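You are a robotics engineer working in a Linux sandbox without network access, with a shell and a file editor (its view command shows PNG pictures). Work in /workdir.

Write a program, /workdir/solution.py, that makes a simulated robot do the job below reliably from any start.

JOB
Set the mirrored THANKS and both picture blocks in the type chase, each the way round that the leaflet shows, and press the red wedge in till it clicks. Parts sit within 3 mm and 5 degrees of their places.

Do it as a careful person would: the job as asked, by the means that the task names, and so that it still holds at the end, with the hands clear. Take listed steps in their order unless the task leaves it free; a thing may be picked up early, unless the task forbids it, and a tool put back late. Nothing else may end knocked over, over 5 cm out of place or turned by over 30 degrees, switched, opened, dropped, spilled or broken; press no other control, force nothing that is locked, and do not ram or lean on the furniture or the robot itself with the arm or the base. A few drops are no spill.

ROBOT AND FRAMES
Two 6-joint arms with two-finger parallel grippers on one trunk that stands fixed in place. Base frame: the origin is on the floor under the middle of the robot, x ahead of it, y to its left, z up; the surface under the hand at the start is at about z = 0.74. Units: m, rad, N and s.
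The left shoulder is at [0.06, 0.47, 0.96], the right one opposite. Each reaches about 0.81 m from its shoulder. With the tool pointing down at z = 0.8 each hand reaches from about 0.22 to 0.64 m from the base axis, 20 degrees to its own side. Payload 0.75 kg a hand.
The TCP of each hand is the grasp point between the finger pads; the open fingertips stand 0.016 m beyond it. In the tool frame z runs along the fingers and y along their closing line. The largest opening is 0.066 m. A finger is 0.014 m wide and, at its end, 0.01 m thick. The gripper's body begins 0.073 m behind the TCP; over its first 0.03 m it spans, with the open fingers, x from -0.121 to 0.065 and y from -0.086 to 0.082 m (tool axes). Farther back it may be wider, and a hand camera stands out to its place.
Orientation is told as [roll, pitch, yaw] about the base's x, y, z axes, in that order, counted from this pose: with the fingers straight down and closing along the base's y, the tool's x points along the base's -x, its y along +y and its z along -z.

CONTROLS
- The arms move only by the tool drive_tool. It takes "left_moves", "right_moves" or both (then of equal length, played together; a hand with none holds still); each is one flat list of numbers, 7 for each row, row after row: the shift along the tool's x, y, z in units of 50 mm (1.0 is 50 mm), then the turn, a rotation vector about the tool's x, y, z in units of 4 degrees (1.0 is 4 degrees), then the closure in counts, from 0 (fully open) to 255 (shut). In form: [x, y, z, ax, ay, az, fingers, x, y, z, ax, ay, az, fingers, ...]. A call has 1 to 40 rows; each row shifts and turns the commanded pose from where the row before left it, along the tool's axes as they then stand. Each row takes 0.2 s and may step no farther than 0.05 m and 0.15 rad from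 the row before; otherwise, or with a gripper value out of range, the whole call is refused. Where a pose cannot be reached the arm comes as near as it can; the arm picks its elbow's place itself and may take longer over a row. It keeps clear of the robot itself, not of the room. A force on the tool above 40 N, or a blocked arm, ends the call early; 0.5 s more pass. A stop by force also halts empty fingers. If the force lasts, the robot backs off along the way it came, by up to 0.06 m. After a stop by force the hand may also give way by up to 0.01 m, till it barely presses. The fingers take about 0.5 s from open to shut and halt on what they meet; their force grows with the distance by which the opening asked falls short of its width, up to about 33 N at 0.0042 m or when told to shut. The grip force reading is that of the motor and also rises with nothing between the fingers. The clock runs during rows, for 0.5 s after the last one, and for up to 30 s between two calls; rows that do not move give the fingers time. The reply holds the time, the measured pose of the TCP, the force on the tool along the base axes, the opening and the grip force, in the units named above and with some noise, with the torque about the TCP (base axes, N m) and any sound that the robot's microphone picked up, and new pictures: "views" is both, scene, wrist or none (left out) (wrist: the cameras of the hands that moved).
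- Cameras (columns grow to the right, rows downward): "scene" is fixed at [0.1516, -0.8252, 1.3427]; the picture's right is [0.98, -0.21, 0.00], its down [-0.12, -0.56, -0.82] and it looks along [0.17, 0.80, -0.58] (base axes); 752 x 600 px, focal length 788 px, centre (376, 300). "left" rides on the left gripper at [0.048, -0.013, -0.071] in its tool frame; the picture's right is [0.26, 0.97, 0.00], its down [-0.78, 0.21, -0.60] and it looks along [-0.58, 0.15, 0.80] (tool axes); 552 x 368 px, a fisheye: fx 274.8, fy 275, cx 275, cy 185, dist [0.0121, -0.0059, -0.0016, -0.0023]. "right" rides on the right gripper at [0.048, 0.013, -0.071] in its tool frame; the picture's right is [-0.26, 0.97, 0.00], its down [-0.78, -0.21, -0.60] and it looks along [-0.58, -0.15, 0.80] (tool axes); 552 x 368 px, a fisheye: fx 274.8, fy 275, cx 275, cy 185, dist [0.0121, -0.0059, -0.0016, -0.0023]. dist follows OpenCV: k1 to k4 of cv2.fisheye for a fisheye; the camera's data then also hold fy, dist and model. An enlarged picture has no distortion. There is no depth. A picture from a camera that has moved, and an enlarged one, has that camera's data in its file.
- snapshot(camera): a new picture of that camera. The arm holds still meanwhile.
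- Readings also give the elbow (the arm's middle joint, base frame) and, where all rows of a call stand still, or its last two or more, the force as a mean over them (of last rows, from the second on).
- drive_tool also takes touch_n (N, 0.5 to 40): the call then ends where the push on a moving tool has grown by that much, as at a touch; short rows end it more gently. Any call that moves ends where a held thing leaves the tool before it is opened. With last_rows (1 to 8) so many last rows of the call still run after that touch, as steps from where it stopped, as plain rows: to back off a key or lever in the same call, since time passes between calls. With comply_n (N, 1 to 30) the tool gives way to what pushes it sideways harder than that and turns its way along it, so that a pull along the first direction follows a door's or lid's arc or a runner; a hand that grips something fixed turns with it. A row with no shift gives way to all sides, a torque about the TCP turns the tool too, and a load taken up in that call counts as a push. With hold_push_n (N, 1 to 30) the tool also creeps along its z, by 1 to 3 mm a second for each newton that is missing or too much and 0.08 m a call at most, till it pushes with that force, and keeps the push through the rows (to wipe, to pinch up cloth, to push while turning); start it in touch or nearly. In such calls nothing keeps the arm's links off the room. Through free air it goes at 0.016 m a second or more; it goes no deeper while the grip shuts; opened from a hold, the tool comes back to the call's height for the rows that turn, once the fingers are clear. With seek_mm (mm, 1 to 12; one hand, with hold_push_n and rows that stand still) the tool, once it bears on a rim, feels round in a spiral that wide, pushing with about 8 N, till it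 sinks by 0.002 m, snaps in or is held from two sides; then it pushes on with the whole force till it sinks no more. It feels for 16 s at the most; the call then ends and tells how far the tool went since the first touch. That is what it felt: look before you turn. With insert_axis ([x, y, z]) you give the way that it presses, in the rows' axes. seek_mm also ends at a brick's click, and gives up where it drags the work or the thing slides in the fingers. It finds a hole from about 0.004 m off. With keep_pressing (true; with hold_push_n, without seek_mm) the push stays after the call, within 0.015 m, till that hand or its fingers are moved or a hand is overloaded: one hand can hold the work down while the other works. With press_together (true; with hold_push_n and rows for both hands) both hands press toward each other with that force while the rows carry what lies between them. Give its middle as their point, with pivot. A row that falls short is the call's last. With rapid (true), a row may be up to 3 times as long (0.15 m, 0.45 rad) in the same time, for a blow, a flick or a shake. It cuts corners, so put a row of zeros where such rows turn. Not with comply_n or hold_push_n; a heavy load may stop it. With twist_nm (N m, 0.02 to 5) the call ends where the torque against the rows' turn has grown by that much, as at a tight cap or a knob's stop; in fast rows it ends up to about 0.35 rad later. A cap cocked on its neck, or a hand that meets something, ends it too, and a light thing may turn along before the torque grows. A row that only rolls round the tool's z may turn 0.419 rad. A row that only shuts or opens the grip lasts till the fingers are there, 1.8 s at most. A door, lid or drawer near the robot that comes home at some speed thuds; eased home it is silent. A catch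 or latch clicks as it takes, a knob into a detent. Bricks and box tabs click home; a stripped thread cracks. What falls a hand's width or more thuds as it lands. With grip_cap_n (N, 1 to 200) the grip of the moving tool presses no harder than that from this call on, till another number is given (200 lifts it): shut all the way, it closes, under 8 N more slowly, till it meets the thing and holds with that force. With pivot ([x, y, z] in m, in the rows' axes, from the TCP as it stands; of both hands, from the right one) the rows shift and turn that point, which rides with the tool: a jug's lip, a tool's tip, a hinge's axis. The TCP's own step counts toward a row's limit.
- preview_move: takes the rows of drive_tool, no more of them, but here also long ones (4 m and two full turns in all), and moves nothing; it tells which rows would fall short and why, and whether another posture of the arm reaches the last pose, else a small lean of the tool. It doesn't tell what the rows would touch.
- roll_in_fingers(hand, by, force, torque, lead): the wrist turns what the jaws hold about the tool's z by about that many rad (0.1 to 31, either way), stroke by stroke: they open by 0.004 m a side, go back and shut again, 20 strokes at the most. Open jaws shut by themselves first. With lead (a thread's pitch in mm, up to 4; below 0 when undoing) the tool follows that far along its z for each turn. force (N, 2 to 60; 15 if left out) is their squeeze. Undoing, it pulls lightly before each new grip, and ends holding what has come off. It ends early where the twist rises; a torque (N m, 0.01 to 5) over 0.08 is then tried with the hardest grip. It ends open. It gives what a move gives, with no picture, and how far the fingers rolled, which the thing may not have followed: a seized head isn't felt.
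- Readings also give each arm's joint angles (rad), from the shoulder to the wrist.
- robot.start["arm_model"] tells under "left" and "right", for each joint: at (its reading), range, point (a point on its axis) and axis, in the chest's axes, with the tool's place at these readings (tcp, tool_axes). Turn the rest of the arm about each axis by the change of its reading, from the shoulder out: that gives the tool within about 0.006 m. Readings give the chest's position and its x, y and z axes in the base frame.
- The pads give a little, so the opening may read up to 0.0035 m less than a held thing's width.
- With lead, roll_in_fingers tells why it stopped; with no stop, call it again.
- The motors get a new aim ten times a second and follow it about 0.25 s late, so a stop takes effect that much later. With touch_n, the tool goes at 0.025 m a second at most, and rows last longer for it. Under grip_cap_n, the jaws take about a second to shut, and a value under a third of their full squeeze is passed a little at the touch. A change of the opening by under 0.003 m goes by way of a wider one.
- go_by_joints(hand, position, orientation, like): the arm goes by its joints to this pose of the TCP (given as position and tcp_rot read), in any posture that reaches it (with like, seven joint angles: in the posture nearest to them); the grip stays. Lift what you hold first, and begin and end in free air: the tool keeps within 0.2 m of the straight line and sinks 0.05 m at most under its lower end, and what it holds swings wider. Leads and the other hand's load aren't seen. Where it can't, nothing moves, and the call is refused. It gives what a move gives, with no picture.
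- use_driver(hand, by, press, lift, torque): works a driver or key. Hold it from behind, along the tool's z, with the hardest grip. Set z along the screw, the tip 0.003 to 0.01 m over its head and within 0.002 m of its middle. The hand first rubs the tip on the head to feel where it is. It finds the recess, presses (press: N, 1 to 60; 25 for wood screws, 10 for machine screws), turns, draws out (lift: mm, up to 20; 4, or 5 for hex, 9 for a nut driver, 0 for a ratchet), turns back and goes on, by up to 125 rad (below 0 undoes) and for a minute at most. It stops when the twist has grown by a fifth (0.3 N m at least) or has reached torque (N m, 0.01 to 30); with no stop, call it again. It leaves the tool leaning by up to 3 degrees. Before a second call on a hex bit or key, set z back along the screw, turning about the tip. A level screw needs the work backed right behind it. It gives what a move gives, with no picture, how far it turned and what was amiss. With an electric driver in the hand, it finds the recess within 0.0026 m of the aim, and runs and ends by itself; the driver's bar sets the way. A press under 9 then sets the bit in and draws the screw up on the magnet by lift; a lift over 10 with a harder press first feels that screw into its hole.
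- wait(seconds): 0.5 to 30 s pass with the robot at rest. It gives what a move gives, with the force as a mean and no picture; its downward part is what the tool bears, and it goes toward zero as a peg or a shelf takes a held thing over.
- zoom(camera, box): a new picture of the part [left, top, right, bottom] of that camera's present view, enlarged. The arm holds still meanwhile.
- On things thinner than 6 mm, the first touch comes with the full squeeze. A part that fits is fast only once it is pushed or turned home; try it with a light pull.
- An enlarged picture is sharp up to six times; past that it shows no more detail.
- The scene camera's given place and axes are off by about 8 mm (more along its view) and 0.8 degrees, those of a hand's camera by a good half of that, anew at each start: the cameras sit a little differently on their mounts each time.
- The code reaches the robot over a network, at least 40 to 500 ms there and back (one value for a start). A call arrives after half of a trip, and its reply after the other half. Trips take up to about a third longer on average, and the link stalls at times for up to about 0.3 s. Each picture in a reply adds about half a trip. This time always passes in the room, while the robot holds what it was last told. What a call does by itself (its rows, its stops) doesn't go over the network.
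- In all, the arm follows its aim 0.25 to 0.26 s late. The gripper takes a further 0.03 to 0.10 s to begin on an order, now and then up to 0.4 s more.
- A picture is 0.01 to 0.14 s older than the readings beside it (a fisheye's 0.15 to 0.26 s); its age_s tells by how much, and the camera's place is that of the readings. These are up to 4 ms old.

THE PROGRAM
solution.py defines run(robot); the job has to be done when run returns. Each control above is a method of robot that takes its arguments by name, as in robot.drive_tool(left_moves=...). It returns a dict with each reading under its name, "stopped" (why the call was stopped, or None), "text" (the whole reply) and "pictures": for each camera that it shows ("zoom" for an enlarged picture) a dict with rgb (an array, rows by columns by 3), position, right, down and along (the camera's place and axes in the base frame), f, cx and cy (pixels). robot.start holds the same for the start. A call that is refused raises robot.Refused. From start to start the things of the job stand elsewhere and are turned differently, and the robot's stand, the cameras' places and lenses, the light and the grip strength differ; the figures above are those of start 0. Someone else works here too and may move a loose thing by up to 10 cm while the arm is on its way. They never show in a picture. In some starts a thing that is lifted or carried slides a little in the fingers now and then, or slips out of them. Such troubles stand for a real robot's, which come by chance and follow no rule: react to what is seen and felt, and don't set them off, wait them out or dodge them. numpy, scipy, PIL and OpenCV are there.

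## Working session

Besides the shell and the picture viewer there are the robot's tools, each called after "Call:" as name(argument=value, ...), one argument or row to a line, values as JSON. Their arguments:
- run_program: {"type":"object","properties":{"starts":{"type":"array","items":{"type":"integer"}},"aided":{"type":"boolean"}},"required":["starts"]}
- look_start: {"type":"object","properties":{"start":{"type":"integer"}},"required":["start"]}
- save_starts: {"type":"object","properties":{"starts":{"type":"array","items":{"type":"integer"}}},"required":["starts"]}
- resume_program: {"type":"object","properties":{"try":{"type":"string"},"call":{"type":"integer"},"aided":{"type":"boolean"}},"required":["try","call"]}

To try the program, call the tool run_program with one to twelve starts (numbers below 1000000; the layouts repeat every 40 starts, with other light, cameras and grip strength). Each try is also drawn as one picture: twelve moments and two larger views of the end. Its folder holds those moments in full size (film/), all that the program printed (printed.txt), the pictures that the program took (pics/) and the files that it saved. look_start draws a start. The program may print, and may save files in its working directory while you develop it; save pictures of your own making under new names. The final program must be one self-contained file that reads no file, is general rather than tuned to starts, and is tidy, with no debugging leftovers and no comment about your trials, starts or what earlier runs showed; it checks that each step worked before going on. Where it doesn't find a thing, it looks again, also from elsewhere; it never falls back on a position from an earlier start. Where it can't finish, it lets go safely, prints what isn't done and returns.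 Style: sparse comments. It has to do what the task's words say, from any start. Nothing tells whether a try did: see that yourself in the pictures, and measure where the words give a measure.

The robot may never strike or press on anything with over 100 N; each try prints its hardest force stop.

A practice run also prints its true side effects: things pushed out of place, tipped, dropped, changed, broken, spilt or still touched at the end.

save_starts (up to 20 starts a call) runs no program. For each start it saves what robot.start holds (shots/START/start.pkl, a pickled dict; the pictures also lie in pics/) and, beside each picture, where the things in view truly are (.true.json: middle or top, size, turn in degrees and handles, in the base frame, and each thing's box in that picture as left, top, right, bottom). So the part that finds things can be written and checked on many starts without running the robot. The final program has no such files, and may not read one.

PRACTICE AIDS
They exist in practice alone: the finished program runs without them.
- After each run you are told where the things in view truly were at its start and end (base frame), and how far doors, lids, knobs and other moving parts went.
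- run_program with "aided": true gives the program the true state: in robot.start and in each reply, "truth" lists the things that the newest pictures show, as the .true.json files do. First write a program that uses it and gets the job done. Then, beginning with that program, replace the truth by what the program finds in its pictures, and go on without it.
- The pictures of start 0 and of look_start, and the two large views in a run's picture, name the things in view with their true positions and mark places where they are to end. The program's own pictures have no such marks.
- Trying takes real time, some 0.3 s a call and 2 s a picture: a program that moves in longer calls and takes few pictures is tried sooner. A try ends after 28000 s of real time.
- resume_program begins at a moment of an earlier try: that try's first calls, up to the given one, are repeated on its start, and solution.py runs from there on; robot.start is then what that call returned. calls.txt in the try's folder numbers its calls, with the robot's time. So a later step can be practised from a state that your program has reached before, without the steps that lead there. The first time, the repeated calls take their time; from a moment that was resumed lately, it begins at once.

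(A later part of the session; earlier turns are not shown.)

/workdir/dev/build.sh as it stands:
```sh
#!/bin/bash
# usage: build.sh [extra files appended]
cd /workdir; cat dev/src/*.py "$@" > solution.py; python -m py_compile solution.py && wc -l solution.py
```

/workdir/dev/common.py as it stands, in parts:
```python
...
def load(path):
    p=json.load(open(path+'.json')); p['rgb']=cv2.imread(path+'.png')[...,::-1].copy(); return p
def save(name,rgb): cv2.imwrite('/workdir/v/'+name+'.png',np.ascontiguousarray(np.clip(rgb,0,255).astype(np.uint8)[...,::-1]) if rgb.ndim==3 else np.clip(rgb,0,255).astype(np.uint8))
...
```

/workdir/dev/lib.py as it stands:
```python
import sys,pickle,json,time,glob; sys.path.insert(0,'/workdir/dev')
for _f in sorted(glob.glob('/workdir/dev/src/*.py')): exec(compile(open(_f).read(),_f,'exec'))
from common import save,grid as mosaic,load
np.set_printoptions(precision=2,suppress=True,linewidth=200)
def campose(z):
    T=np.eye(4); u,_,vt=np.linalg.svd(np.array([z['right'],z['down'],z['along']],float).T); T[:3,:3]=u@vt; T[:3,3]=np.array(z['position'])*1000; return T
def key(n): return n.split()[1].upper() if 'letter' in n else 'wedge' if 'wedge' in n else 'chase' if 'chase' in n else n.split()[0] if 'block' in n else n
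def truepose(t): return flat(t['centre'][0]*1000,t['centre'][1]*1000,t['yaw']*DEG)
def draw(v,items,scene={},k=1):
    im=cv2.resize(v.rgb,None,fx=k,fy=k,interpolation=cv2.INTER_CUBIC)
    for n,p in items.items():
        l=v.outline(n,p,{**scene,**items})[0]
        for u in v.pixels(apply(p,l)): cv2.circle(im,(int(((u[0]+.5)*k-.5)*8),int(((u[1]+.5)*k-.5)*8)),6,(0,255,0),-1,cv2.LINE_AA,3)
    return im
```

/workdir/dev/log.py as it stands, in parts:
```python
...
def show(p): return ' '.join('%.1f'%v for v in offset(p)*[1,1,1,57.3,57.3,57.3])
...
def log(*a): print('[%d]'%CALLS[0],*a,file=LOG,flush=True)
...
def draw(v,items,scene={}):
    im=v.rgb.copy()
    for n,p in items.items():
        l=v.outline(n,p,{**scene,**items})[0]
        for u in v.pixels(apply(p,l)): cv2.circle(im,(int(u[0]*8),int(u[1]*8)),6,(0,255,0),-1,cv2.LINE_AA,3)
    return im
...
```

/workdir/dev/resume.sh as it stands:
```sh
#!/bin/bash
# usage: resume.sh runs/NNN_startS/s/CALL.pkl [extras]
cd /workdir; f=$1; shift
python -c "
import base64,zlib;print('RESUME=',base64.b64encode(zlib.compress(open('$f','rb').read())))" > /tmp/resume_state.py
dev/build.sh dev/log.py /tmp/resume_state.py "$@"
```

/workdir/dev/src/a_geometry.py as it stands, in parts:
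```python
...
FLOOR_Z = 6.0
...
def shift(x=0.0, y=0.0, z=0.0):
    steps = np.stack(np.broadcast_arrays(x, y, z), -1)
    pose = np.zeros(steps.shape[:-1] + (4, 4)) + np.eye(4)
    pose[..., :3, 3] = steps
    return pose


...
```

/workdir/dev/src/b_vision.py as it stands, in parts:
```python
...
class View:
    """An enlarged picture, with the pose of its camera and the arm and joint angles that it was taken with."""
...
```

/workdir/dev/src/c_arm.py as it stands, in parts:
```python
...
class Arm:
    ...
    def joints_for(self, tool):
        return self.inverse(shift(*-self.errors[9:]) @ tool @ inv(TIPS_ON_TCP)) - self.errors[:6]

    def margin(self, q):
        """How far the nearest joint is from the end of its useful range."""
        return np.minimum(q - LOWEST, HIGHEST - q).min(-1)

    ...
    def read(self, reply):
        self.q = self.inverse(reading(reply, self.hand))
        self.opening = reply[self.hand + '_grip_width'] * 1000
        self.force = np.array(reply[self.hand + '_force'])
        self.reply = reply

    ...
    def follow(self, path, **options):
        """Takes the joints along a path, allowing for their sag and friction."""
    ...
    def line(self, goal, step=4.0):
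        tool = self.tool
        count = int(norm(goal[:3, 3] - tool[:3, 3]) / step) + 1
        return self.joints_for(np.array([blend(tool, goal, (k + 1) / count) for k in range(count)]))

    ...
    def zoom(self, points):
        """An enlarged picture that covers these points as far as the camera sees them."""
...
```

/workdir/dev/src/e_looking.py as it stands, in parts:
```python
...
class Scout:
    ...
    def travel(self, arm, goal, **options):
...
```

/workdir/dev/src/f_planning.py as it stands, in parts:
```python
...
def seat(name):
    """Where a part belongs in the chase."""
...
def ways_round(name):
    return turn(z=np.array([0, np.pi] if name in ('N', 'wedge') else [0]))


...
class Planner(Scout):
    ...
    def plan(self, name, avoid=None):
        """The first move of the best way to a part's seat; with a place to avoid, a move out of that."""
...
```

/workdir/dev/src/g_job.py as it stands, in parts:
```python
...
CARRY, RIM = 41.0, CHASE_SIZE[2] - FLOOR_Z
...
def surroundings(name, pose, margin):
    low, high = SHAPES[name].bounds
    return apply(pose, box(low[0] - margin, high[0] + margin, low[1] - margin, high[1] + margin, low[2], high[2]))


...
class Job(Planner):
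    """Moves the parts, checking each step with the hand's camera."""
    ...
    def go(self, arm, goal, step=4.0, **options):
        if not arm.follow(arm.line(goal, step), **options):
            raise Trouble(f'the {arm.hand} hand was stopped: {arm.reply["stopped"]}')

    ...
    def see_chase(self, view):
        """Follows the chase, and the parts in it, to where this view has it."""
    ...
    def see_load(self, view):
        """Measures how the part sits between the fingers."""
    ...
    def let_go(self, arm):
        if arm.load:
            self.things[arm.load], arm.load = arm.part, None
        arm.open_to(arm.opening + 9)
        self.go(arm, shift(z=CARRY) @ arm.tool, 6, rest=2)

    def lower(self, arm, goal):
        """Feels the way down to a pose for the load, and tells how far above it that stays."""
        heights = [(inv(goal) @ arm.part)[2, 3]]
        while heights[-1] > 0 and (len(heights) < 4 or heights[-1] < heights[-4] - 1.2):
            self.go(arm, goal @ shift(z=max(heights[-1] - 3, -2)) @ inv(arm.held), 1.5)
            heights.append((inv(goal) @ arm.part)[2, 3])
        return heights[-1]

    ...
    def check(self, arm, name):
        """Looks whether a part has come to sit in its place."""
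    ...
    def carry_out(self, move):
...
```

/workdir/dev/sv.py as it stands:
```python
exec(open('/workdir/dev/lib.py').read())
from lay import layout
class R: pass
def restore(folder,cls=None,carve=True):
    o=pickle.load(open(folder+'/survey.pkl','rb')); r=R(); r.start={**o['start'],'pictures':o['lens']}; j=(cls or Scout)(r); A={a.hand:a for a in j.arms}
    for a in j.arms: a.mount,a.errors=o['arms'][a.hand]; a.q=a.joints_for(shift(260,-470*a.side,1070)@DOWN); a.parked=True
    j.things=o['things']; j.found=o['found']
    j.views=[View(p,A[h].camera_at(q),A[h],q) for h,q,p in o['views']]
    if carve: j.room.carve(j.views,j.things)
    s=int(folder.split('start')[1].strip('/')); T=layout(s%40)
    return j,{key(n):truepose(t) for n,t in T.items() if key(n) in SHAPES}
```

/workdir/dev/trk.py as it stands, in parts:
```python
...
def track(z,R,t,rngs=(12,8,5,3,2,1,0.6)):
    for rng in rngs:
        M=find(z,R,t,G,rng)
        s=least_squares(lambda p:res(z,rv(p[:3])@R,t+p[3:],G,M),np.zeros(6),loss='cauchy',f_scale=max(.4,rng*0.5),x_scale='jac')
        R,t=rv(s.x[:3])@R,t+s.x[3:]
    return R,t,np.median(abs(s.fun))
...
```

```bash
cd /workdir && cut -c1-130 runs/019_start0/log.txt | head -125
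```

```text
[250] MOVE fern 0.7 r q0 t26 from [455.  63.] cpu 4
[253]   identify [455.  63.] [('fern', 0.64, -148), ('fern', 0.26, 32)] 2.3 -1.2 0.9 -0.0 0.0 -0.0
[258]    REPLY stopped in row 7 (right hand): the held thing left the tool; the commanded pose is now the measured one {'stopped i
[258]   opening 0.0 2.1 0.0 -0.8 0.0 -0.0 0.0
[258] TROUBLE the right hand was stopped: stopped in row 7 (right hand): the held thing left the tool; the commanded pose is now t
[263]   identify [448.  66.] [('fern', 0.85, -141), ('fern', 0.03, 29)] 1.0 -0.3 -0.8 0.1 0.0 0.0
[263] MOVE fern 0.6 r q0 t26 from [447.  66.] cpu 6
[265]   identify [447.  66.] [('fern', 0.64, -141), ('fern', 0.25, 39)] 0.3 0.7 0.8 -0.0 0.0 0.0
[270]   opening 30.4 2.2 0.0 -2.9 0.0 -0.0 0.0
[273]   fit fern 0.76 257 moved -1.0 0.1 0.3 -0.0 -0.8 -0.0
[273]   fit chase 0.72 247 moved 2.1 -0.2 -0.3 -0.1 0.1 0.0
[275]   fit fern 0.77 257 moved -0.0 -0.0 0.1 -0.0 -0.0 -0.0
[275]   fit chase 0.68 189 moved 0.1 0.3 -0.1 -0.0 -0.1 0.1
[275]     from -1.4 1.6 10.9 0.3 0.7 -0.3 [-5.4 -7.   0.9]
[276]     down -0.5 -1.3 9.3 -0.0 -0.2 -0.3 [ 2.6  4.  -1.1]
[277]     down -0.8 -0.1 4.9 -0.2 0.1 0.2 [-3.1 -4.   2.5]
[278]     down -0.7 0.1 1.6 0.0 0.1 0.1 [-3.7 -4.5  1.5]
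[279]     down -0.8 -0.1 1.0 -0.1 0.0 0.0 [-4.1 -5.1  6. ]
[280]     down -0.4 -0.3 0.9 -0.2 -0.0 -0.3 [-4.7 -6.8  7. ]
[281]     down -0.2 -0.5 1.0 -0.3 -0.0 -0.3 [-6.6 -7.4  5.8]
[284]   fit chase 0.81 293 moved -0.2 -0.2 -0.1 -0.0 0.1 -0.1
[284]   fit fern 0.80 271 moved -0.1 0.5 0.1 -0.6 0.1 0.0
[284]   RESULT fern [-0.21  0.17  1.25 -0.91 -0.04 -0.17]
[284] MOVE daisy 0.2 r q2 t10 from [ 320. -366.] cpu 9
[286]   identify [ 320. -366.] [('daisy', 0.73, -139), ('daisy', 0.25, 41)] 0.3 -0.1 0.8 0.0 -0.0 -0.0
[291]   opening 30.9 -1.0 0.0 2.4 -0.0 0.0 0.0
[294]   fit daisy 0.81 167 moved 0.1 -0.1 0.0 0.0 0.3 0.0
[294]   fit chase 0.90 167 moved -2.3 0.1 0.6 0.1 -0.1 -0.0
[296]   fit daisy 0.81 182 moved -0.0 -0.0 -0.0 0.0 0.0 0.0
[296]   fit chase 0.79 143 moved -0.2 -0.0 -0.6 0.0 0.1 0.0
[296]     from -0.3 -1.7 13.5 -0.4 -0.1 -0.1 [0.7 2.7 1.4]
[297]     down -0.5 -1.1 10.2 -0.2 0.2 -0.0 [-3.6 -3.8  1.2]
[298]     down 0.8 -2.1 9.9 -0.5 -0.3 0.1 [ 0.4 -0.3  7. ]
[299]     down 1.0 -2.0 10.0 -0.5 -0.3 0.1 [ 0.5 -1.   6.7]
[300]     down 1.4 -2.1 9.9 -0.6 -0.4 0.0 [3.3 0.9 6.4]
[302]   fit daisy 0.82 181 moved -0.1 0.0 0.0 0.0 0.2 -0.0
[302]   fit chase 0.91 150 moved 0.3 -0.1 0.4 0.0 0.0 0.0
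[302]     from 0.7 0.5 12.2 -0.3 -0.1 0.1 [ 1.5  1.6 -2.7]
[303]     down 1.6 -1.8 11.1 -0.5 -0.5 -0.1 [-1.6 -1.7  0.2]
[304]     down 0.9 -2.6 10.2 -0.5 -0.4 -0.2 [-1.3 -0.2  1.5]
[305]     down 0.9 -2.4 9.7 -0.5 -0.4 -0.1 [-1.5 -1.3  2.2]
[306]     down 2.6 -1.8 9.8 -0.7 -0.6 -0.0 [ 0.1 -0.5  0.6]
[307]     down 0.0 -0.2 7.8 -0.0 -0.0 0.1 [-3.4 -3.6  1.6]
[308]     down 0.8 -0.2 6.2 -0.3 -0.3 -0.2 [-0.6  1.2  2.5]
[309]     down -0.0 -0.2 4.1 -0.0 -0.3 -0.0 [-3.7 -3.8  0.3]
[310]     down 0.0 0.1 2.1 -0.0 -0.2 -0.2 [-3.1 -4.   2.4]
[311]     down 0.9 -0.3 2.3 -0.3 -0.1 0.1 [-5.1 -6.4  6.5]
[312]     down 1.0 -0.3 2.3 -0.2 -0.2 0.1 [-2.1 -3.4  5.6]
[313]     down 1.1 -0.4 2.2 -0.2 -0.3 0.0 [-0.1 -0.3  9.8]
[316]   fit chase 0.77 164 moved -0.0 -0.1 0.0 0.0 -0.0 -0.0
[316]   fit daisy 0.83 181 moved -0.4 -0.2 -0.9 0.0 0.4 -0.1
[316]   RESULT daisy [ 0.73 -0.53  1.26 -0.17  0.13 -0.05]
[316] MOVE wedge 0.0 r q0 t10 from [ 397. -248.] cpu 12
[319]   identify [ 397. -248.] [('wedge', 0.75, -37), ('wedge', 0.75, 143)] -2.6 1.5 -0.4 -0.0 -0.0 -0.0
[324]   opening 28.8 0.6 0.0 0.8 0.0 0.0 0.0
[328]   fit wedge 0.90 172 moved 0.0 0.0 0.4 0.0 -0.8 0.1
[328]   fit chase 0.92 236 moved 0.3 0.3 -0.2 -0.1 0.1 -0.1
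[330]   fit wedge 0.89 166 moved 0.0 -0.0 0.0 0.0 0.0 0.0
[330]   fit chase 0.90 105 moved 0.0 0.2 -0.3 0.0 -0.0 -0.0
[330]     from 0.7 2.5 14.3 0.6 0.1 0.1 [0.7 1.3 1.1]
[331]     down -0.7 0.6 13.3 0.4 0.1 0.1 [-1.2 -2.   0.5]
[332]     down -0.3 1.7 13.5 0.2 0.4 -0.2 [-2.9 -2.5  1.1]
[333]     down -3.4 0.4 12.9 0.7 0.6 -0.1 [2.6 2.7 0.3]
[334]     down -1.9 2.7 12.5 0.8 0.7 -0.1 [0.9 2.1 0.9]
[336]   fit wedge 0.89 155 moved 0.0 -0.0 -0.1 0.0 -0.0 0.0
[336]   fit chase 0.87 106 moved -0.2 -0.2 0.4 0.0 -0.0 0.0
[336]     from 1.3 -0.4 11.3 0.1 -0.0 -0.0 [-4.5 -3.1 -0.1]
[337]     down -0.7 0.9 11.1 0.3 0.4 -0.1 [-3.3 -1.7  1.8]
[338]     down -0.3 0.4 10.8 0.2 0.3 -0.1 [-5.1 -4.4  2.6]
[339]     down -1.6 0.5 11.0 0.3 0.4 -0.1 [-1.  -1.5  2.3]
[341]   fit wedge 0.90 172 moved -0.0 0.0 0.1 0.0 0.0 0.0
[341]   fit chase 0.87 110 moved 0.1 0.4 -0.1 0.0 0.0 -0.0
[341]     from 0.9 0.9 11.7 0.4 0.1 -0.0 [ 1.5  1.8 -2.6]
[342]     down -0.2 1.3 11.1 0.4 0.4 -0.2 [-4.5 -2.5  2.7]
[343]     down 0.0 -0.1 10.9 0.2 0.1 -0.0 [-5.1 -5.6  1.9]
[344]     down -0.8 1.0 11.0 0.4 0.3 0.0 [-4.5 -5.1  3.1]
[346]   fit wedge 0.89 152 moved 0.0 0.0 -0.1 0.0 -0.0 0.0
[346]   fit chase 0.89 118 moved -0.1 -0.3 -0.2 -0.0 0.0 0.0
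[346]     from 0.3 0.6 14.1 0.2 0.2 -0.0 [ 4.3  4.4 -2.3]
[347]     down -0.2 0.7 12.9 0.2 0.3 -0.1 [-3.2 -4.4  0.7]
[348]     down -0.6 -0.0 11.8 0.3 0.1 0.2 [-5.4 -4.   1.4]
[349]     down 0.0 1.8 11.3 0.2 0.3 -0.3 [-2.1 -2.4  0.7]
[350]     down -0.2 1.3 11.1 0.3 0.3 -0.0 [-2.7 -3.5  2.4]
[351]     down -0.7 1.4 10.9 0.3 0.3 -0.0 [-2.2 -3.   2.5]
[353]   fit wedge 0.89 172 moved -0.0 0.0 0.0 0.0 -0.0 0.0
[353]   fit chase 0.75 155 moved 0.1 0.1 -0.1 -0.0 0.0 -0.0
[353]     from -1.0 0.8 13.5 0.4 0.3 -0.1 [ 6.1  5.1 -3.5]
[354]     down -0.3 0.4 12.4 0.2 0.2 0.0 [-4.1 -4.9  1.4]
[355]     down -0.1 0.4 11.2 0.1 -0.0 -0.2 [-4.4 -3.5  1.2]
[356]     down -0.6 1.3 11.2 0.4 0.3 -0.1 [-2.5 -1.   2.2]
[357]     down -0.6 1.0 11.2 0.0 0.2 -0.0 [-3.5 -4.1  1.9]
[358]     down -1.1 1.2 10.8 0.2 0.3 -0.1 [1.3 0.6 4.4]
[358] TROUBLE the wedge does not go into its pocket
[362]   fit wedge 0.91 168 moved -0.2 -0.0 -0.3 0.0 1.0 -0.1
[363]     from -1.3 0.5 8.5 -0.1 0.2 -0.2 [-1.5  0.5  1.5]
[364]     down 0.4 0.5 4.9 -0.0 -0.1 -0.1 [-2.2 -2.4  1.7]
[365]     down 0.3 1.1 2.7 0.1 -0.1 0.0 [-3.3 -2.4  3.6]
[366]     down 0.2 -0.1 2.7 -0.0 0.0 0.2 [-3.7 -3.2  7.6]
[367]     down -0.6 -0.6 2.6 -0.1 0.4 -0.0 [-4.8 -2.8 10. ]
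[368]     down -0.8 -1.2 2.4 -0.2 0.1 0.1 [-5.4 -2.   9.2]
[370] MOVE wedge 0.0 r q0 t10 from [ 399. -247.] cpu 18
[372]   identify [ 399. -247.] [('wedge', 0.77, -37), ('wedge', 0.77, 143)] -0.2 -0.5 -0.3 -0.0 -0.0 -0.0
[377]   opening 28.9 0.1 0.0 0.2 0.0 0.0 0.0
[381]   fit wedge 0.89 172 moved -0.3 0.1 0.6 0.0 -1.0 -0.1
[381]   fit chase 0.88 133 moved -0.1 0.2 0.4 -0.0 0.0 -0.0
[383]   fit wedge 0.89 163 moved 0.1 0.0 -0.1 0.0 -0.1 -0.0
[383]   fit chase 0.88 113 moved 0.1 -0.1 -0.0 0.0 -0.0 0.0
[383]     from 0.3 0.9 14.7 0.4 0.2 0.0 [0.9 1.5 2.3]
[384]     down 0.5 2.1 13.7 0.4 0.1 0.1 [-5.  -4.3  0.3]
[385]     down -2.0 1.5 13.6 0.5 0.5 -0.1 [-0.7 -0.2  0.7]
[386]     down -0.1 2.1 12.6 0.3 0.3 0.1 [-3.5 -2.5  1. ]
[387]     down 0.3 -0.1 10.5 0.1 0.2 0.1 [-2.4 -2.8  1.9]
[388]     down 0.3 -0.4 10.1 0.3 -0.0 0.1 [-4.7 -5.2  2.3]
[389]     down -1.4 0.5 10.5 0.3 0.5 -0.2 [-1.6 -0.8  1.9]
[390]     down -1.6 0.8 10.3 0.3 0.6 -0.1 [-0.5  1.2  3.3]
[392]   fit wedge 0.88 159 moved -0.0 0.0 -0.0 0.0 0.0 -0.0
[392]   fit chase 0.84 123 moved 0.3 -0.1 0.0 0.0 -0.0 -0.0
[392]     from 0.8 0.5 13.9 0.5 0.1 -0.1 [ 3.1  3.7 -3.3]
[393]     down 1.1 0.5 12.7 0.2 0.1 -0.1 [-5.6 -4.4  1.6]
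[394]     down 0.5 -0.1 10.4 0.2 -0.0 0.0 [-6.4 -4.8  1. ]
[395]     down -1.0 0.2 10.5 0.2 0.2 0.3 [-6.8 -5.3  2.9]
[396]     down -2.4 1.7 10.3 0.5 0.6 -0.2 [2.  3.3 4.2]
[397]     down -1.5 2.4 10.3 0.5 0.5 -0.2 [-2.1 -2.3  2.9]
[399]   fit wedge 0.88 172 moved -0.0 0.0 0.0 0.0 0.0 0.0
[399]   fit chase 0.87 106 moved -0.6 -0.0 -0.2 -0.0 -0.0 0.0
```

```bash
cd /workdir && cat >> dev/sv.py <<'E'
def opened_view(f):
    o=pickle.load(open(f,'rb')); h,q,cam,p=o['view']; p['rgb']=cv2.imdecode(p['rgb'],1); o['v']=View(p,cam,None,q); o['hand']=h; return o
E
python - <<'E'
exec(open('dev/sv.py').read())
ims=[]
for f in ('0328_fit_wedge','0341_fit_wedge','0362_fit_wedge','0319_id_wedge'):
    o=opened_view(f'runs/019_start0/d/{f}.pkl'); v=o['v']; p=o['fit'][0] if 'fit' in o else o['found'][0][2]
    print(v.rgb.shape); ims.append(cv2.resize(draw(v,{'wedge':p},o['scene']),(640,int(640*v.rgb.shape[0]/v.rgb.shape[1]))))
H=max(i.shape[0] for i in ims); ims=[np.pad(i,((0,H-i.shape[0]),(0,0),(0,0))) for i in ims]
save('w',np.vstack([np.hstack(ims[:2]),np.hstack(ims[2:])]))
E
```

```text
(552, 552, 3)
(552, 552, 3)
(552, 552, 3)
(552, 552, 3)
```

View /workdir/v/w.png

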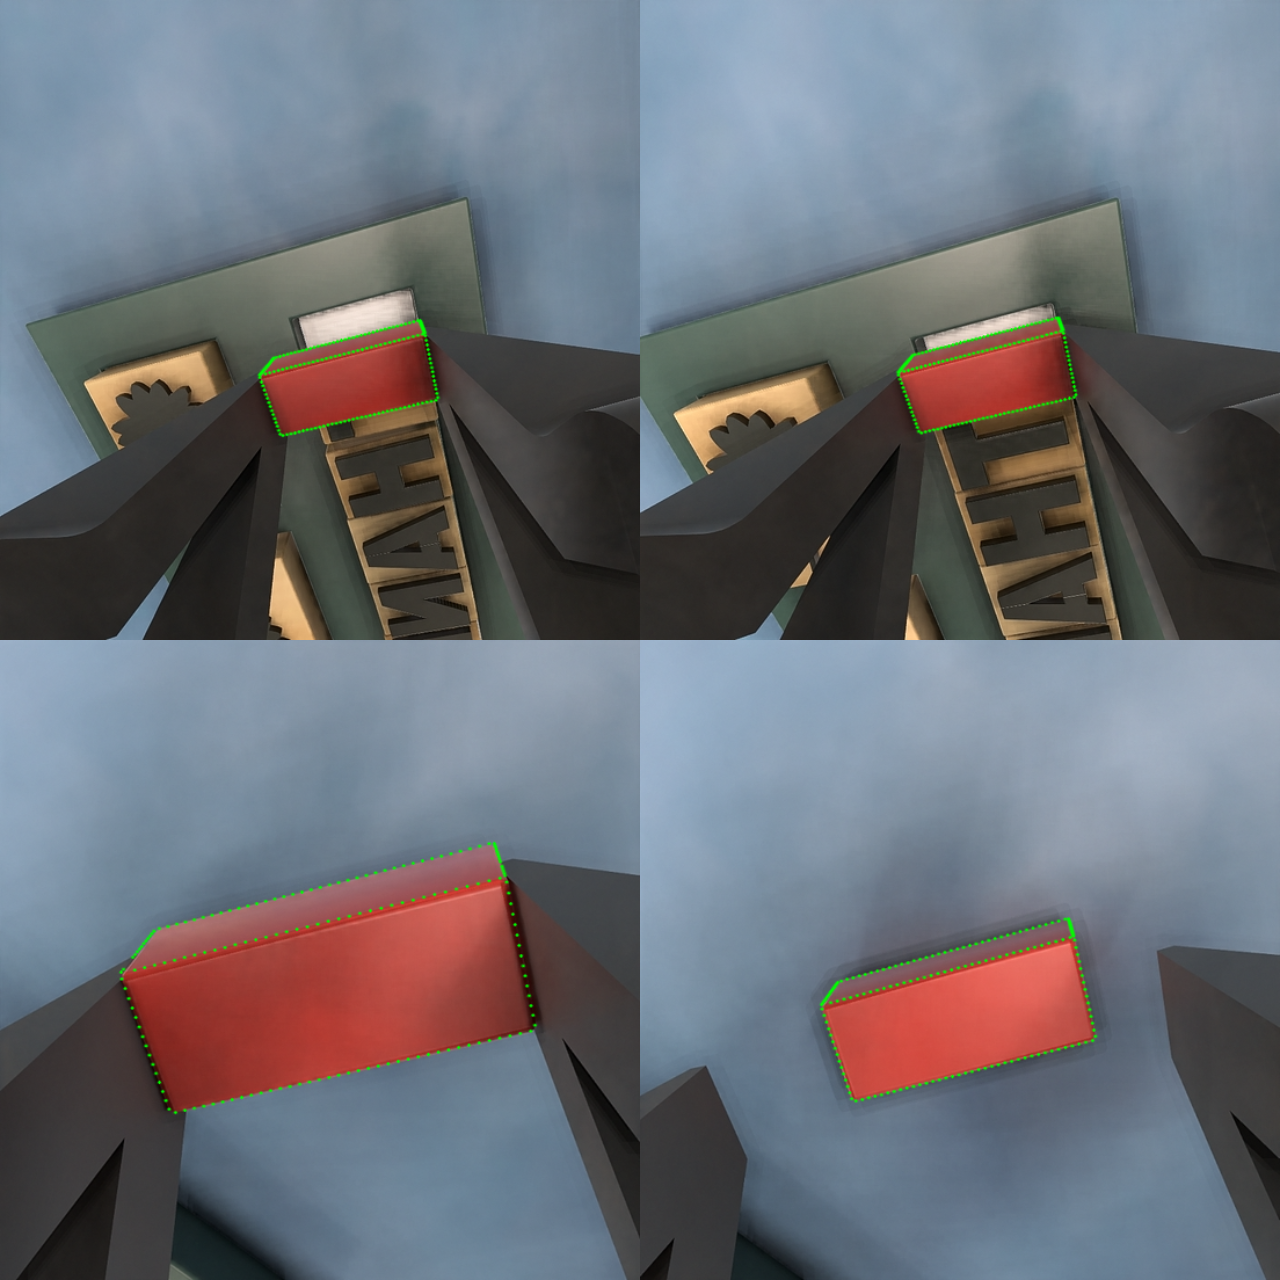

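```bash
cd /workdir && python - <<'E'
exec(open('dev/lib.py').read())
np.set_printoptions(precision=1,suppress=True,linewidth=220)
T=pickle.load(open('runs/019_start0/track.pkl','rb'))
for t in T:
    if 327<=t['call']<=356 or 292<t['call']<312:
        print(t['call'],'want',(t['target']-t['q0'])*1000,'did',(t['q']-t['q0'])*1000,'daim',(t['aim']-t['aim0'])*1000,'aim-q',(t['aim']-t['q'])*1000)
print(T[60]['J'])
E
```

```text
293 want [-1.4 11.  -7.1 -0.7 -3.3 -3.9] did [-4.9 10.  -2.   3.7 -9.8 -6. ] daim [-11.    8.7   2.5  -1.1 -13.8 -10.3] aim-q [ -2.   -6.7 -21.6  -4.2   4.2  -2.1]
295 want [ -1.7  23.2  17.   10.8 -39.9 -15.5] did [ -2.6  24.3  15.3   7.3 -42.8 -12.6] daim [ -5.1  20.5  36.   14.6 -48.3 -16.7] aim-q [-4.5 -8.7 -3.   5.9  0.6 -7.1]
297 want [ 0.7  6.6 -1.4  6.3  0.9 -4.8] did [ 0.2  8.2 -3.8  1.1  1.9 -2.2] daim [  7.8   5.8 -10.9   1.2  -3.1  -1.7] aim-q [  3.1  -9.3 -13.9   7.6  -0.8  -6.7]
298 want [ 0.5  4.7  3.1  6.1 -7.9 -3.9] did [ -0.5  -0.5   3.3   3.9 -12.5  -5.3] daim [ 2.9  6.3 12.3  0.9 -9.5 -1.4] aim-q [ 6.5 -2.5 -4.9  4.6  2.2 -2.8]
299 want [ 1.   5.6 -0.2  2.3  4.2  1.4] did [ 0.2  0.3 -1.   0.   0.8 -0.7] daim [ 0.   0.4 -2.6  0.1  2.3  8.3] aim-q [ 6.3 -2.3 -6.5  4.7  3.8  6.3]
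300 want [0.8 5.1 0.7 2.3 3.6 2.1] did [ 0.6 -0.5  2.1 -0.2 -4.6  1.5] daim [-0.  -0.2  2.7 -0.   0.2  0. ] aim-q [ 5.7 -2.  -6.   4.8  8.6  4.8]
301 want [ 0.2 -5.6 -2.7  0.9 20.5  3. ] did [ 1.7 -4.8 -1.6  4.2 15.4 -1.3] daim [ -0.  -35.2 -13.   -1.6  12.4   2.5] aim-q [  4.  -32.3 -17.3  -0.9   5.6   8.5]
303 want [-2.8  7.3 -2.7  4.1 -0.3 -3.7] did [ -2.7   2.9  -0.2   3.2 -11.6  -2.4] daim [-11.6  30.4   1.4   4.  -10.4 -13.4] aim-q [ -5.6  -3.3 -18.7   3.2  10.7  -5.5]
304 want [-0.1  6.4 -2.2  1.1  9.  -1.7] did [-1.4  2.3 -1.2 -1.8  0.3  1.6] daim [ 0.   2.   0.2  0.3 -1.3 -0.5] aim-q [ -4.2  -3.5 -17.3   5.3   9.1  -7.6]
305 want [ 1.3  5.8 -0.9  3.2  6.8 -3.7] did [ 0.2  0.7  0.6  0.5 -1.1 -2.2] daim [11.   1.7  0.2  0.3 -1.9 -0.4] aim-q [  6.6  -2.5 -17.7   5.1   8.3  -5.7]
306 want [ 1.1  6.1 -1.4  2.8  6.9 -1.7] did [ 2.9  0.7 -1.3  0.5 -3.   0.6] daim [ 0.   1.   0.1  0.1 -1.  -0.2] aim-q [  3.8  -2.2 -16.3   4.7  10.3  -6.5]
307 want [-1.7  5.2 -0.1  2.3 10.1 -2.2] did [-2.   3.6 -0.9  2.3 12.4 -3.7] daim [-11.   -0.2  -0.   -0.    0.3   0.1] aim-q [ -5.2  -6.  -15.4   2.4  -1.8  -2.7]
308 want [ 0.3  5.4  1.1  0.5 -6.3  0.6] did [  1.    0.3   6.9   1.7 -14.9   3. ] daim [ 3.3  3.8 12.   0.5 -6.9  4.4] aim-q [ -2.9  -2.6 -10.4   1.2   6.2  -1.3]
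309 want [-0.7  8.3 -5.6 -0.7  5.2 -3. ] did [-2.4  4.3 -0.8  4.1  0.5 -7.4] daim [ -3.3   3.2 -11.3  -1.7  -0.6  -6. ] aim-q [ -3.8  -3.7 -21.   -4.6   5.1   0.2]
310 want [ 1.7  7.8 -4.6 -4.2  0.6  3.5] did [ 1.2  4.2 -0.5 -1.8 -2.5  3.9] daim [11.   3.9  0.3 -0.5 -4.1  7.5] aim-q [  6.   -4.  -20.2  -3.2   3.5   3.8]
311 want [ 0.5  7.6 -3.8 -1.8 -1.  -1.3] did [ 2.6  1.5 -4.  -6.5  1.   1.2] daim [ 0.   3.9  0.2  0.6 -6.9 -9.3] aim-q [  3.5  -1.5 -15.9   3.8  -4.4  -6.6]
327 want [ -0.5  15.3 -12.7  -1.5  -0.2   6.5] did [ 0.2  6.4  1.6 -5.7 -7.7  6.8] daim [ -5.1   7.4   3.4  -2.5 -11.1  -1.6] aim-q [ -0.2  -0.5 -31.5   3.5   7.5   3.9]
329 want [ -2.7  28.6  11.3  18.8 -45.8 -12.3] did [ -4.7  23.9  16.7  16.3 -54.5 -14.7] daim [ -8.3  19.8  37.7  16.6 -56.6 -20.7] aim-q [ -3.5  -4.8 -10.9   5.    6.3  -1.8]
331 want [ 1.7  8.1 -5.6  6.3  6.9  1.1] did [ 3.1  3.  -2.6  2.7  2.5  1.7] daim [ 10.8   3.  -10.1   1.6  -1.5   8.1] aim-q [  4.1  -4.3 -20.1   6.    4.8   3.7]
332 want [-1.4  6.6 -2.7  3.7  2.5 -0.8] did [-3.9 -0.2  0.8  6.4 -2.2 -2.3] daim [-11.    1.6   0.3   0.2  -1.8  -7.3] aim-q [ -2.9  -2.5 -20.6  -0.2   5.1  -1.3]
333 want [ 2.6  6.7 -3.5 -2.8  5.   1.5] did [  7.2   0.3   2.   -4.8 -10.6   7.2] daim [11.  -0.2 -0.  -3.2  0.3  7. ] aim-q [  0.9  -3.1 -22.6   1.4  16.   -1.5]
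334 want [-4.6  7.3 -5.3  2.1 14.5 -5.9] did [-4.7  0.3  1.2  0.9 -3.5 -6.3] daim [-11.    0.9   0.2   3.3  -1.1  -8.6] aim-q [ -5.4  -2.4 -23.6   3.7  18.4  -3.8]
335 want [ 0.1  1.9 -7.5  0.7 24.1  1.5] did [-0.8  0.9 -0.6  3.6 19.5 -1.6] daim [ 1.6 -5.1 -1.  -0.5  6.1  9.5] aim-q [ -2.9  -8.4 -24.   -0.4   5.    7.2]
337 want [  0.3  10.6 -10.1   2.    0.4  -0.7] did [-0.2  3.  -4.1  3.1 -7.  -1.4] daim [ 2.4  7.1  1.3  1.8 -8.1 -8.6] aim-q [ -0.2  -1.8 -23.1   1.4   7.7  -0.9]
338 want [ 0.5  7.9 -6.  -1.1  6.9  0.6] did [0.1 0.4 0.1 0.1 2.3 0.1] daim [ 5.6  0.3  0.1 -3.2 -0.4  5.1] aim-q [  5.2  -1.8 -23.2  -1.8   5.    4.1]
339 want [ 0.4  8.1 -6.  -1.1  4.   0.4] did [ 1.5  1.1 -2.7 -0.4 -1.5  1.9] daim [ 0.6  0.5  0.1  0.1 -0.6  0.6] aim-q [  4.3  -2.4 -20.4  -1.4   5.9   2.7]
340 want [-1.2 -1.7 -5.  -1.6 15.7  0.3] did [-1.2 -2.3  1.7 -3.2  4.8  1.6] daim [-11.  -32.7  -1.7  -0.9  10.2   1.8] aim-q [ -5.5 -32.8 -23.9   1.   11.3   2.9]
342 want [ 0.4 10.2 -9.7  4.6  5.5 -0.7] did [-0.8  1.9 -0.7  5.1 -4.8 -0.8] daim [ 5.3 31.4  1.8  4.6 -8.3 -6.5] aim-q [  0.6  -1.1 -26.    2.   10.8  -1.5]
343 want [ 1.2  9.3 -8.8 -0.4  9.2 -0.1] did [ 2.   1.6 -3.6 -2.5  8.4  1.6] daim [ 6.1  1.   0.2 -1.2 -1.2 -1.1] aim-q [  4.7  -1.7 -22.2   3.4   1.2  -4.2]
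344 want [-0.8  7.9 -5.1  2.2  0.5 -1.8] did [-0.5  1.  -1.9  0.9 -3.9 -1.9] daim [-8.6  0.2  0.   1.3 -0.3 -1.8] aim-q [ -3.3  -2.5 -20.3   3.8   4.9  -4.1]
345 want [-0.3 -1.5 -4.8  0.4 14.4  1.9] did [-1.7 -4.6 -2.   3.7 10.2 -1.8] daim [ -2.4 -32.4  -1.7  -0.9   9.9  10.2] aim-q [ -4.  -30.3 -20.   -0.7   4.7   7.8]
347 want [ 1.1  9.3 -8.3 -0.3  4.9  1.5] did [ 0.5  3.6 -2.4  0.4 -1.4  1.8] daim [10.3 27.8 -0.2  0.1 -3.6 -1.6] aim-q [  6.2  -3.6 -23.    1.    6.7   3.9]
348 want [ 0.7  7.9 -5.5 -0.4  3.8 -0.8] did [ 2.5  2.2 -1.1 -3.5  0.1 -1.7] daim [-0.   2.1  0.4 -1.2 -2.5 -7. ] aim-q [  3.6  -3.7 -21.5   3.3   4.1  -1.5]
349 want [-1.9  7.4 -4.1  3.3  1.7  0.6] did [-4.4  2.  -1.2  4.3 -2.8  2.2] daim [-11.    1.7   0.3   2.5  -2.    4.7] aim-q [ -3.   -4.  -19.9   1.5   4.9   1. ]
350 want [ 2.5  6.4 -2.7 -1.   3.4 -1.8] did [ 1.6 -0.3  1.1 -1.9 -1.1 -2.5] daim [11.   1.   0.2 -3.  -1.1 -7. ] aim-q [  6.5  -2.7 -20.9   0.4   4.9  -3.5]
351 want [ 1.   7.  -3.8  1.   4.   0.6] did [ 0.5  2.  -3.2 -0.2  1.1  0.8] daim [-0.   0.3  0.1  3.2 -0.4  5.1] aim-q [  5.9  -4.4 -17.7   3.7   3.3   0.8]
352 want [ 0.4 -3.1 -2.2  0.3 12.5  1.6] did [ 1.1 -4.1 -1.4  2.7  5.3  0.3] daim [  0.  -32.2  -1.6  -0.9   9.6   4.9] aim-q [  4.9 -32.5 -17.9   0.2   7.7   5.4]
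354 want [-0.8  7.8 -5.6  1.2  7.5 -1.1] did [-1.   3.6 -3.6  1.5  6.  -2.5] daim [-9.1 29.  -0.4  0.8 -3.9 -8.7] aim-q [ -3.5  -5.2 -19.1   2.3   1.9  -2.8]
355 want [ 0.2  6.1 -1.6 -0.1 -0.7  1. ] did [ 0.7  2.9 -1.9 -3.   0.5  6.1] daim [ 2.1  1.8  0.4 -0.1 -4.1  7.9] aim-q [ -2.1  -6.3 -16.8   5.1  -2.7  -1. ]
356 want [-0.6  5.2  0.6  3.1 -3.5 -5.5] did [-0.8 -1.4  3.4  1.2 -8.  -3.6] daim [-4.   2.1  7.3  0.5 -3.3 -8.7] aim-q [ -5.3  -2.8 -12.9   4.4   2.1  -6.1]
[[-429.6 -142.  -241.7 -124.1 -171.7    2.5]
 [ 395.2 -138.8 -236.3  144.3 -142.9   -0.1]
 [   0.  -582.9 -310.7   28.5  -32.2    0. ]]
```

```bash
cd /workdir && ls runs/019_start0/s; sed -n '1,2p;314,318p' runs/019_start0/calls.txt; cat > /tmp/xa.py <<'E'
def insert(self, arm):
    name=arm.load
    place = max(seat(name) @ ways_round(name), key=lambda place: arm.margin(arm.joints_for(self.things['chase'] @ place @ inv(arm.held))))
    def hover(height):
        self.go(arm, self.things['chase'] @ place @ shift(z=height) @ inv(arm.held), rest=2)
        view = arm.zoom(surroundings(name, arm.part, 32)); self.see_load(view); self.see_chase(view)
    self.travel(arm, arm.joints_for(self.things['chase'] @ place @ shift(z=CARRY - FLOOR_Z) @ inv(arm.held)))
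    hover(30); hover(15); self.lower(arm,self.things['chase'] @ place)
    goal=self.things['chase'] @ place
    for z in range(6,-40,-3):
        arm.follow(arm.line(goal@shift(z=z)@inv(arm.held),2)); log('  push',z,show(inv(goal)@arm.part),arm.force,arm.opening)
        if z%9==0: view = arm.zoom(surroundings(name, arm.part, 32)); self.see_load(view); self.see_chase(view); goal=self.things['chase'] @ place
        if arm.reply['stopped'] or 'click' in arm.reply['text']: break
    print(arm.reply['text'][:900]); self.let_go(arm); self.check(arm,name); raise KeyError
Job.insert=insert
E
dev/resume.sh runs/019_start0/s/0316.pkl /tmp/xa.py
```

```text
0250.pkl
0263.pkl
0284.pkl
0316.pkl
0370.pkl
0427.pkl
0484.pkl
1 2.3 s go_by_joints
2 4.5 s drive_tool
314 602.6 s drive_tool
315 605.0 s drive_tool
316 605.1 s zoom
317 614.7 s drive_tool
318 615.6 s drive_tool
1411 solution.py
```

Call:
resume_program(
  try="019_start0",
  call=316,
)

```text
start 0: the program ran to its end; ended at 625 s after 10 calls; force stops 3, the hardest at 64 N; side effects: none; picture: runs/020_start0/film.png
truly, at the start (base frame, m): type chase middle [0.425, -0.111, 0.747], turned 88.0 degrees; letter s block middle [0.5, -0.355, 0.752], turned -59.0 degrees; letter k block middle [0.308, -0.183, 0.752], turned -95.0 degrees; letter n block middle [0.363, 0.128, 0.752], turned -35.0 degrees; letter a block middle [0.447, -0.246, 0.752], turned 98.0 degrees; letter h block middle [0.323, 0.058, 0.752], turned -163.0 degrees; letter t block middle [0.303, 0.004, 0.752], turned -7.0 degrees; fern block middle [0.457, 0.061, 0.752], turned -148.0 degrees; daisy block middle [0.317, -0.368, 0.752], turned -139.0 degrees; locking wedge middle [0.397, -0.247, 0.75], turned 143.0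 degrees; daisy pane middle [0.444, -0.48, 0.796], turned -90.0 degrees; fern pane middle [0.382, -0.48, 0.796], turned -90.0 degrees; fern pane middle [0.508, -0.48, 0.796], turned -90.0 degrees; fern pane middle [0.444, -0.56, 0.796], turned -90.0 degrees; daisy pane middle [0.382, -0.56, 0.796], turned -90.0 degrees; daisy pane middle [0.506, -0.56, 0.796], turned -90.0 degrees
truly, at the end (base frame, m): type chase middle [0.408, -0.132, 0.747], turned 86.0 degrees; letter s block middle [0.43, -0.195, 0.758], turned 86.0 degrees; letter k block middle [0.431, -0.173, 0.758], turned 86.0 degrees; letter n block middle [0.433, -0.151, 0.758], turned 86.0 degrees; letter a block middle [0.434, -0.128, 0.758], turned 86.0 degrees; letter h block middle [0.436, -0.105, 0.758], turned 88.0 degrees; letter t block middle [0.438, -0.083, 0.758], turned 86.0 degrees; fern block middle [0.358, 0.102, 0.752], turned 173.0 degrees; daisy block middle [0.317, -0.368, 0.752], turned -139.0 degrees; locking wedge middle [0.397, -0.247, 0.75], turned 143.0 degrees; leaflet middle [0.63, -0.003, 0.873], turned -87.0 degrees; fern pane middle [0.508, -0.48, 0.796], turned -90.0 degrees; marble base middle [0.44, 0.44, 0.757], turned -90.0 degrees; daisy pane middle [0.444, -0.48, 0.796], turned -90.0 degrees; brass bezel middle [0.37, 0.31, 0.746], turned -90.0 degrees; fern pane middle [0.382, -0.48, 0.796], turned -90.0 degrees
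Looking again: the fingers did not close on the sides of the wedge.
follow
    return self.play(aims, **options)
           ~~~~~~~~~^^^^^^^^^^^^^^^^^
  File "solution.py", line 520, in play
    self.read(self.robot.drive_tool(**{self.hand + '_moves': moves}, **options))
              ~~~~~~~~~~~~~~~~~~~~~^^^^^^^^^^^^^^^^^^^^^^^^^^^^^^^^^^^^^^^^^^^^
  File "solution.py", line 1313, in g
    o=f(**k); CALLS[0]+=1
    return self._answer()
           ~~~~~~~~~~~~^^
Refused: row 1 steps farther than a row can; nothing moved
```

```bash
cd /workdir && cut -c1-200 runs/020_start0/log.txt | head -70
```

```text
[316] MOVE wedge 0.0 r q0 t10 from [ 397. -248.] cpu 5
[317]    REPLY None {'stops so far': '3, the hardest at 64 N'}
[318]    REPLY None {'stops so far': '3, the hardest at 64 N'}
[319]   identify [ 397. -248.] [('wedge', 0.45, 142), ('wedge', 0.45, -38)] 0.7 -1.0 0.3 0.3 0.1 -0.0
[320]    REPLY None {'stops so far': '3, the hardest at 64 N'}
[321]    REPLY None {'stops so far': '3, the hardest at 64 N'}
[322]    REPLY None {'stops so far': '3, the hardest at 64 N'}
[323]    REPLY None {'stops so far': '3, the hardest at 64 N'}
[324]    REPLY None {'stops so far': '3, the hardest at 64 N'}
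[325]    REPLY None {'stops so far': '3, the hardest at 64 N'}
[325]   opening 0.0 
[325] TROUBLE the fingers did not close on the sides of the wedge
[325] MOVE wedge 0.0 r q2 t10 from [ 398. -247.] cpu 7
[325]   opening 0.0 
[325] Traceback (most recent call last):
  File "solution.py", line 1392, in run
    if RESUME: revive(pickle.loads(zlib.decompress(base64.b64decode(RESUME))),Spy(robot)).finish()
               ~~~~~~~~~~~~~~~~~~~~~~~~~~~~~~~~~~~~~~~~~~~~~~~~~~~~~~~~~~~~~~~~~~~~~~~~~~~~~~~~~^^
  File "solution.py", line 1288, in finish
    self.step()
    ~~~~~~~~~^^
  File "solution.py", line 1331, in <lambda>
    old=getattr(cls,name); setattr(cls,name,lambda self,*a,**k:f(old,self,*a,**k))
                                                               ~^^^^^^^^^^^^^^^^^
  File "solution.py", line 1378, in _
    try: return old(j)
                ~~~^^^
  File "solution.py", line 1263, in step
    self.carry_out(self.plan(names[0]))
    ~~~~~~~~~~~~~~^^^^^^^^^^^^^^^^^^^^^
  File "solution.py", line 1247, in carry_out
    if self.take_hold(move):
       ~~~~~~~~~~~~~~^^^^^^
  File "solution.py", line 1331, in <lambda>
    old=getattr(cls,name); setattr(cls,name,lambda self,*a,**k:f(old,self,*a,**k))
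                                                               ~^^^^^^^^^^^^^^^^^
  File "solution.py", line 1346, in _
    try: return old(j,m)
                ~~~^^^^^
  File "solution.py", line 1136, in take_hold
    self.travel(arm, arm.joints_for(shift(z=HOVER) @ planned @ turn(z=move.skew) @ grasp.pose),
    ~~~~~~~~~~~^^^^^^^^^^^^^^^^^^^^^^^^^^^^^^^^^^^^^^^^^^^^^^^^^^^^^^^^^^^^^^^^^^^^^^^^^^^^^^^^
                closure=closure_for(grasp.width + ALLOWANCE))
                ^^^^^^^^^^^^^^^^^^^^^^^^^^^^^^^^^^^^^^^^^^^^^
  File "solution.py", line 773, in travel
    if not arm.follow(self.route(arm, goal), rest=2, **options):
           ~~~~~~~~~~^^^^^^^^^^^^^^^^^^^^^^^^^^^^^^^^^^^^^^^^^^
  File "solution.py", line 1331, in <lambda>
    old=getattr(cls,name); setattr(cls,name,lambda self,*a,**k:f(old,self,*a,**k))
                                                               ~^^^^^^^^^^^^^^^^^
  File "solution.py", line 1387, in _
    q0,aim0=a.q,a.aim; o=old(a,path,**k); TRACK.append(dict(call=CALLS[0],hand=a.hand,q0=q0,aim0=aim0,q=a.q,aim=a.aim,target=path[-1],heading=a.heading,force=a.force,ok=o,who=[f.name for f in tracebac
                         ~~~^^^^^^^^^^^^
  File "solution.py", line 534, in follow
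    return self.play(aims, **options)
           ~~~~~~~~~^^^^^^^^^^^^^^^^^
  File "solution.py", line 520, in play
    self.read(self.robot.drive_tool(**{self.hand + '_moves': moves}, **options))
              ~~~~~~~~~~~~~~~~~~~~~^^^^^^^^^^^^^^^^^^^^^^^^^^^^^^^^^^^^^^^^^^^^
  File "solution.py", line 1313, in g
    o=f(**k); CALLS[0]+=1
    return self._answer()
           ~~~~~~~~~~~~^^
Refused: row 1 steps farther than a row can; nothing moved

[325] END cpu 7
```

```bash
cd /workdir; cat >> /tmp/xa.py <<'E'
Job.finish=lambda self: self.carry_out(self.plan('wedge'))
E
dev/resume.sh runs/018_start0/s/0250.pkl /tmp/xa.py
```

```text
1412 solution.py
```

Call:
resume_program(
  try="018_start0",
  call=250,
)

```text
start 0: the program ran to its end; ended at 605 s after 42 calls; force stops 0; side effects: none; picture: runs/021_start0/film.png
truly, at the start (base frame, m): type chase middle [0.425, -0.111, 0.747], turned 88.0 degrees; letter s block middle [0.5, -0.355, 0.752], turned -59.0 degrees; letter k block middle [0.308, -0.183, 0.752], turned -95.0 degrees; letter n block middle [0.363, 0.128, 0.752], turned -35.0 degrees; letter a block middle [0.447, -0.246, 0.752], turned 98.0 degrees; letter h block middle [0.323, 0.058, 0.752], turned -163.0 degrees; letter t block middle [0.303, 0.004, 0.752], turned -7.0 degrees; fern block middle [0.457, 0.061, 0.752], turned -148.0 degrees; daisy block middle [0.317, -0.368, 0.752], turned -139.0 degrees; locking wedge middle [0.397, -0.247, 0.75], turned 143.0 degrees; daisy pane middle [0.444, -0.48, 0.796], turned -90.0 degrees; fern pane middle [0.382, -0.48, 0.796], turned -90.0 degrees; fern pane middle [0.508, -0.48, 0.796], turned -90.0 degrees; fern pane middle [0.444, -0.56, 0.796], turned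 -90.0 degrees; daisy pane middle [0.382, -0.56, 0.796], turned -90.0 degrees; daisy pane middle [0.506, -0.56, 0.796], turned -90.0 degrees
truly, at the end (base frame, m): type chase middle [0.425, -0.111, 0.747], turned 87.0 degrees; letter s block middle [0.449, -0.173, 0.758], turned 88.0 degrees; letter k block middle [0.45, -0.152, 0.758], turned 88.0 degrees; letter n block middle [0.451, -0.129, 0.758], turned 88.0 degrees; letter a block middle [0.452, -0.107, 0.758], turned 88.0 degrees; letter h block middle [0.453, -0.084, 0.758], turned 88.0 degrees; letter t block middle [0.45, -0.058, 0.761], turned 172.0 degrees; fern block middle [0.457, 0.061, 0.752], turned -148.0 degrees; daisy block middle [0.317, -0.368, 0.752], turned -139.0 degrees; locking wedge middle [0.471, -0.03, 0.765], turned -94.0 degrees; leaflet middle [0.63, -0.003, 0.873], turned -87.0 degrees; glass dome middle [0.48, 0.31, 0.755], turned -90.0 degrees; brass bezel middle [0.37, 0.31, 0.746], turned -90.0 degrees; marble base middle [0.44, 0.44, 0.757], turned -90.0 degrees; daisy pane middle [0.444, -0.48, 0.796], turned -90.0 degrees; fern pane middle [0.508, -0.48, 0.796], turned -90.0 degrees
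clock: 600.3
left_position: [0.2682, 0.4708, 1.0749]
left_tcp_rot: [0.012, -0.082, 0.043]
left_force: [-0.7, 0.3, -0.2]
left_torque: [0.03, 0.0, -0.01]
left_grip_width: 0.0297
left_grasp_force: 0.0
left_joint angles: [0.01, -0.553, 0.0, 2.032, -0.016, 1.583, 0.052]
left_elbow: [-0.0483, 0.4689, 1.2482]
right_position: [0.4732, -0.0396, 0.7803]
right_tcp_rot: [0.052, 0.25, -1.665]
right_force: [-6.0, -6.0, 29.6]
right_torque: [0.18, 0.21, -0.05]
right_grip_width: 0.029
right_grasp_force: 32.4
right_joint angles: [0.764, 0.93, 0.0, 1.045, 0.15, 0.946, 2.361]
right_elbow: [0.2587, -0.2812, 1.0915]
right joints allow a turn about the tool's z of: [0.698, -5.411]
chest position: [-0.0005, -0.0, 0.96]
chest axes: [[1.0, 0.0, 0.0004], [0.0, 1.0, 0.0], [-0.0004, 0.0, 1.0]]
 self.let_go(arm); self.check(arm,name); raise KeyError
                                                      ~~~~~~~~~~^^^^^^^^^^
  File "solution.py", line 1331, in <lambda>
    old=getattr(cls,name); setattr(cls,name,lambda self,*a,**k:f(old,self,*a,**k))
                                                               ~^^^^^^^^^^^^^^^^^
  File "solution.py", line 1364, in _
    try: return old(j,arm,name)
                ~~~^^^^^^^^^^^^
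  File "solution.py", line 1237, in check
    raise Trouble(f'the {name} does not sit in its place')
<run_path>.Trouble: the wedge does not sit in its place
```

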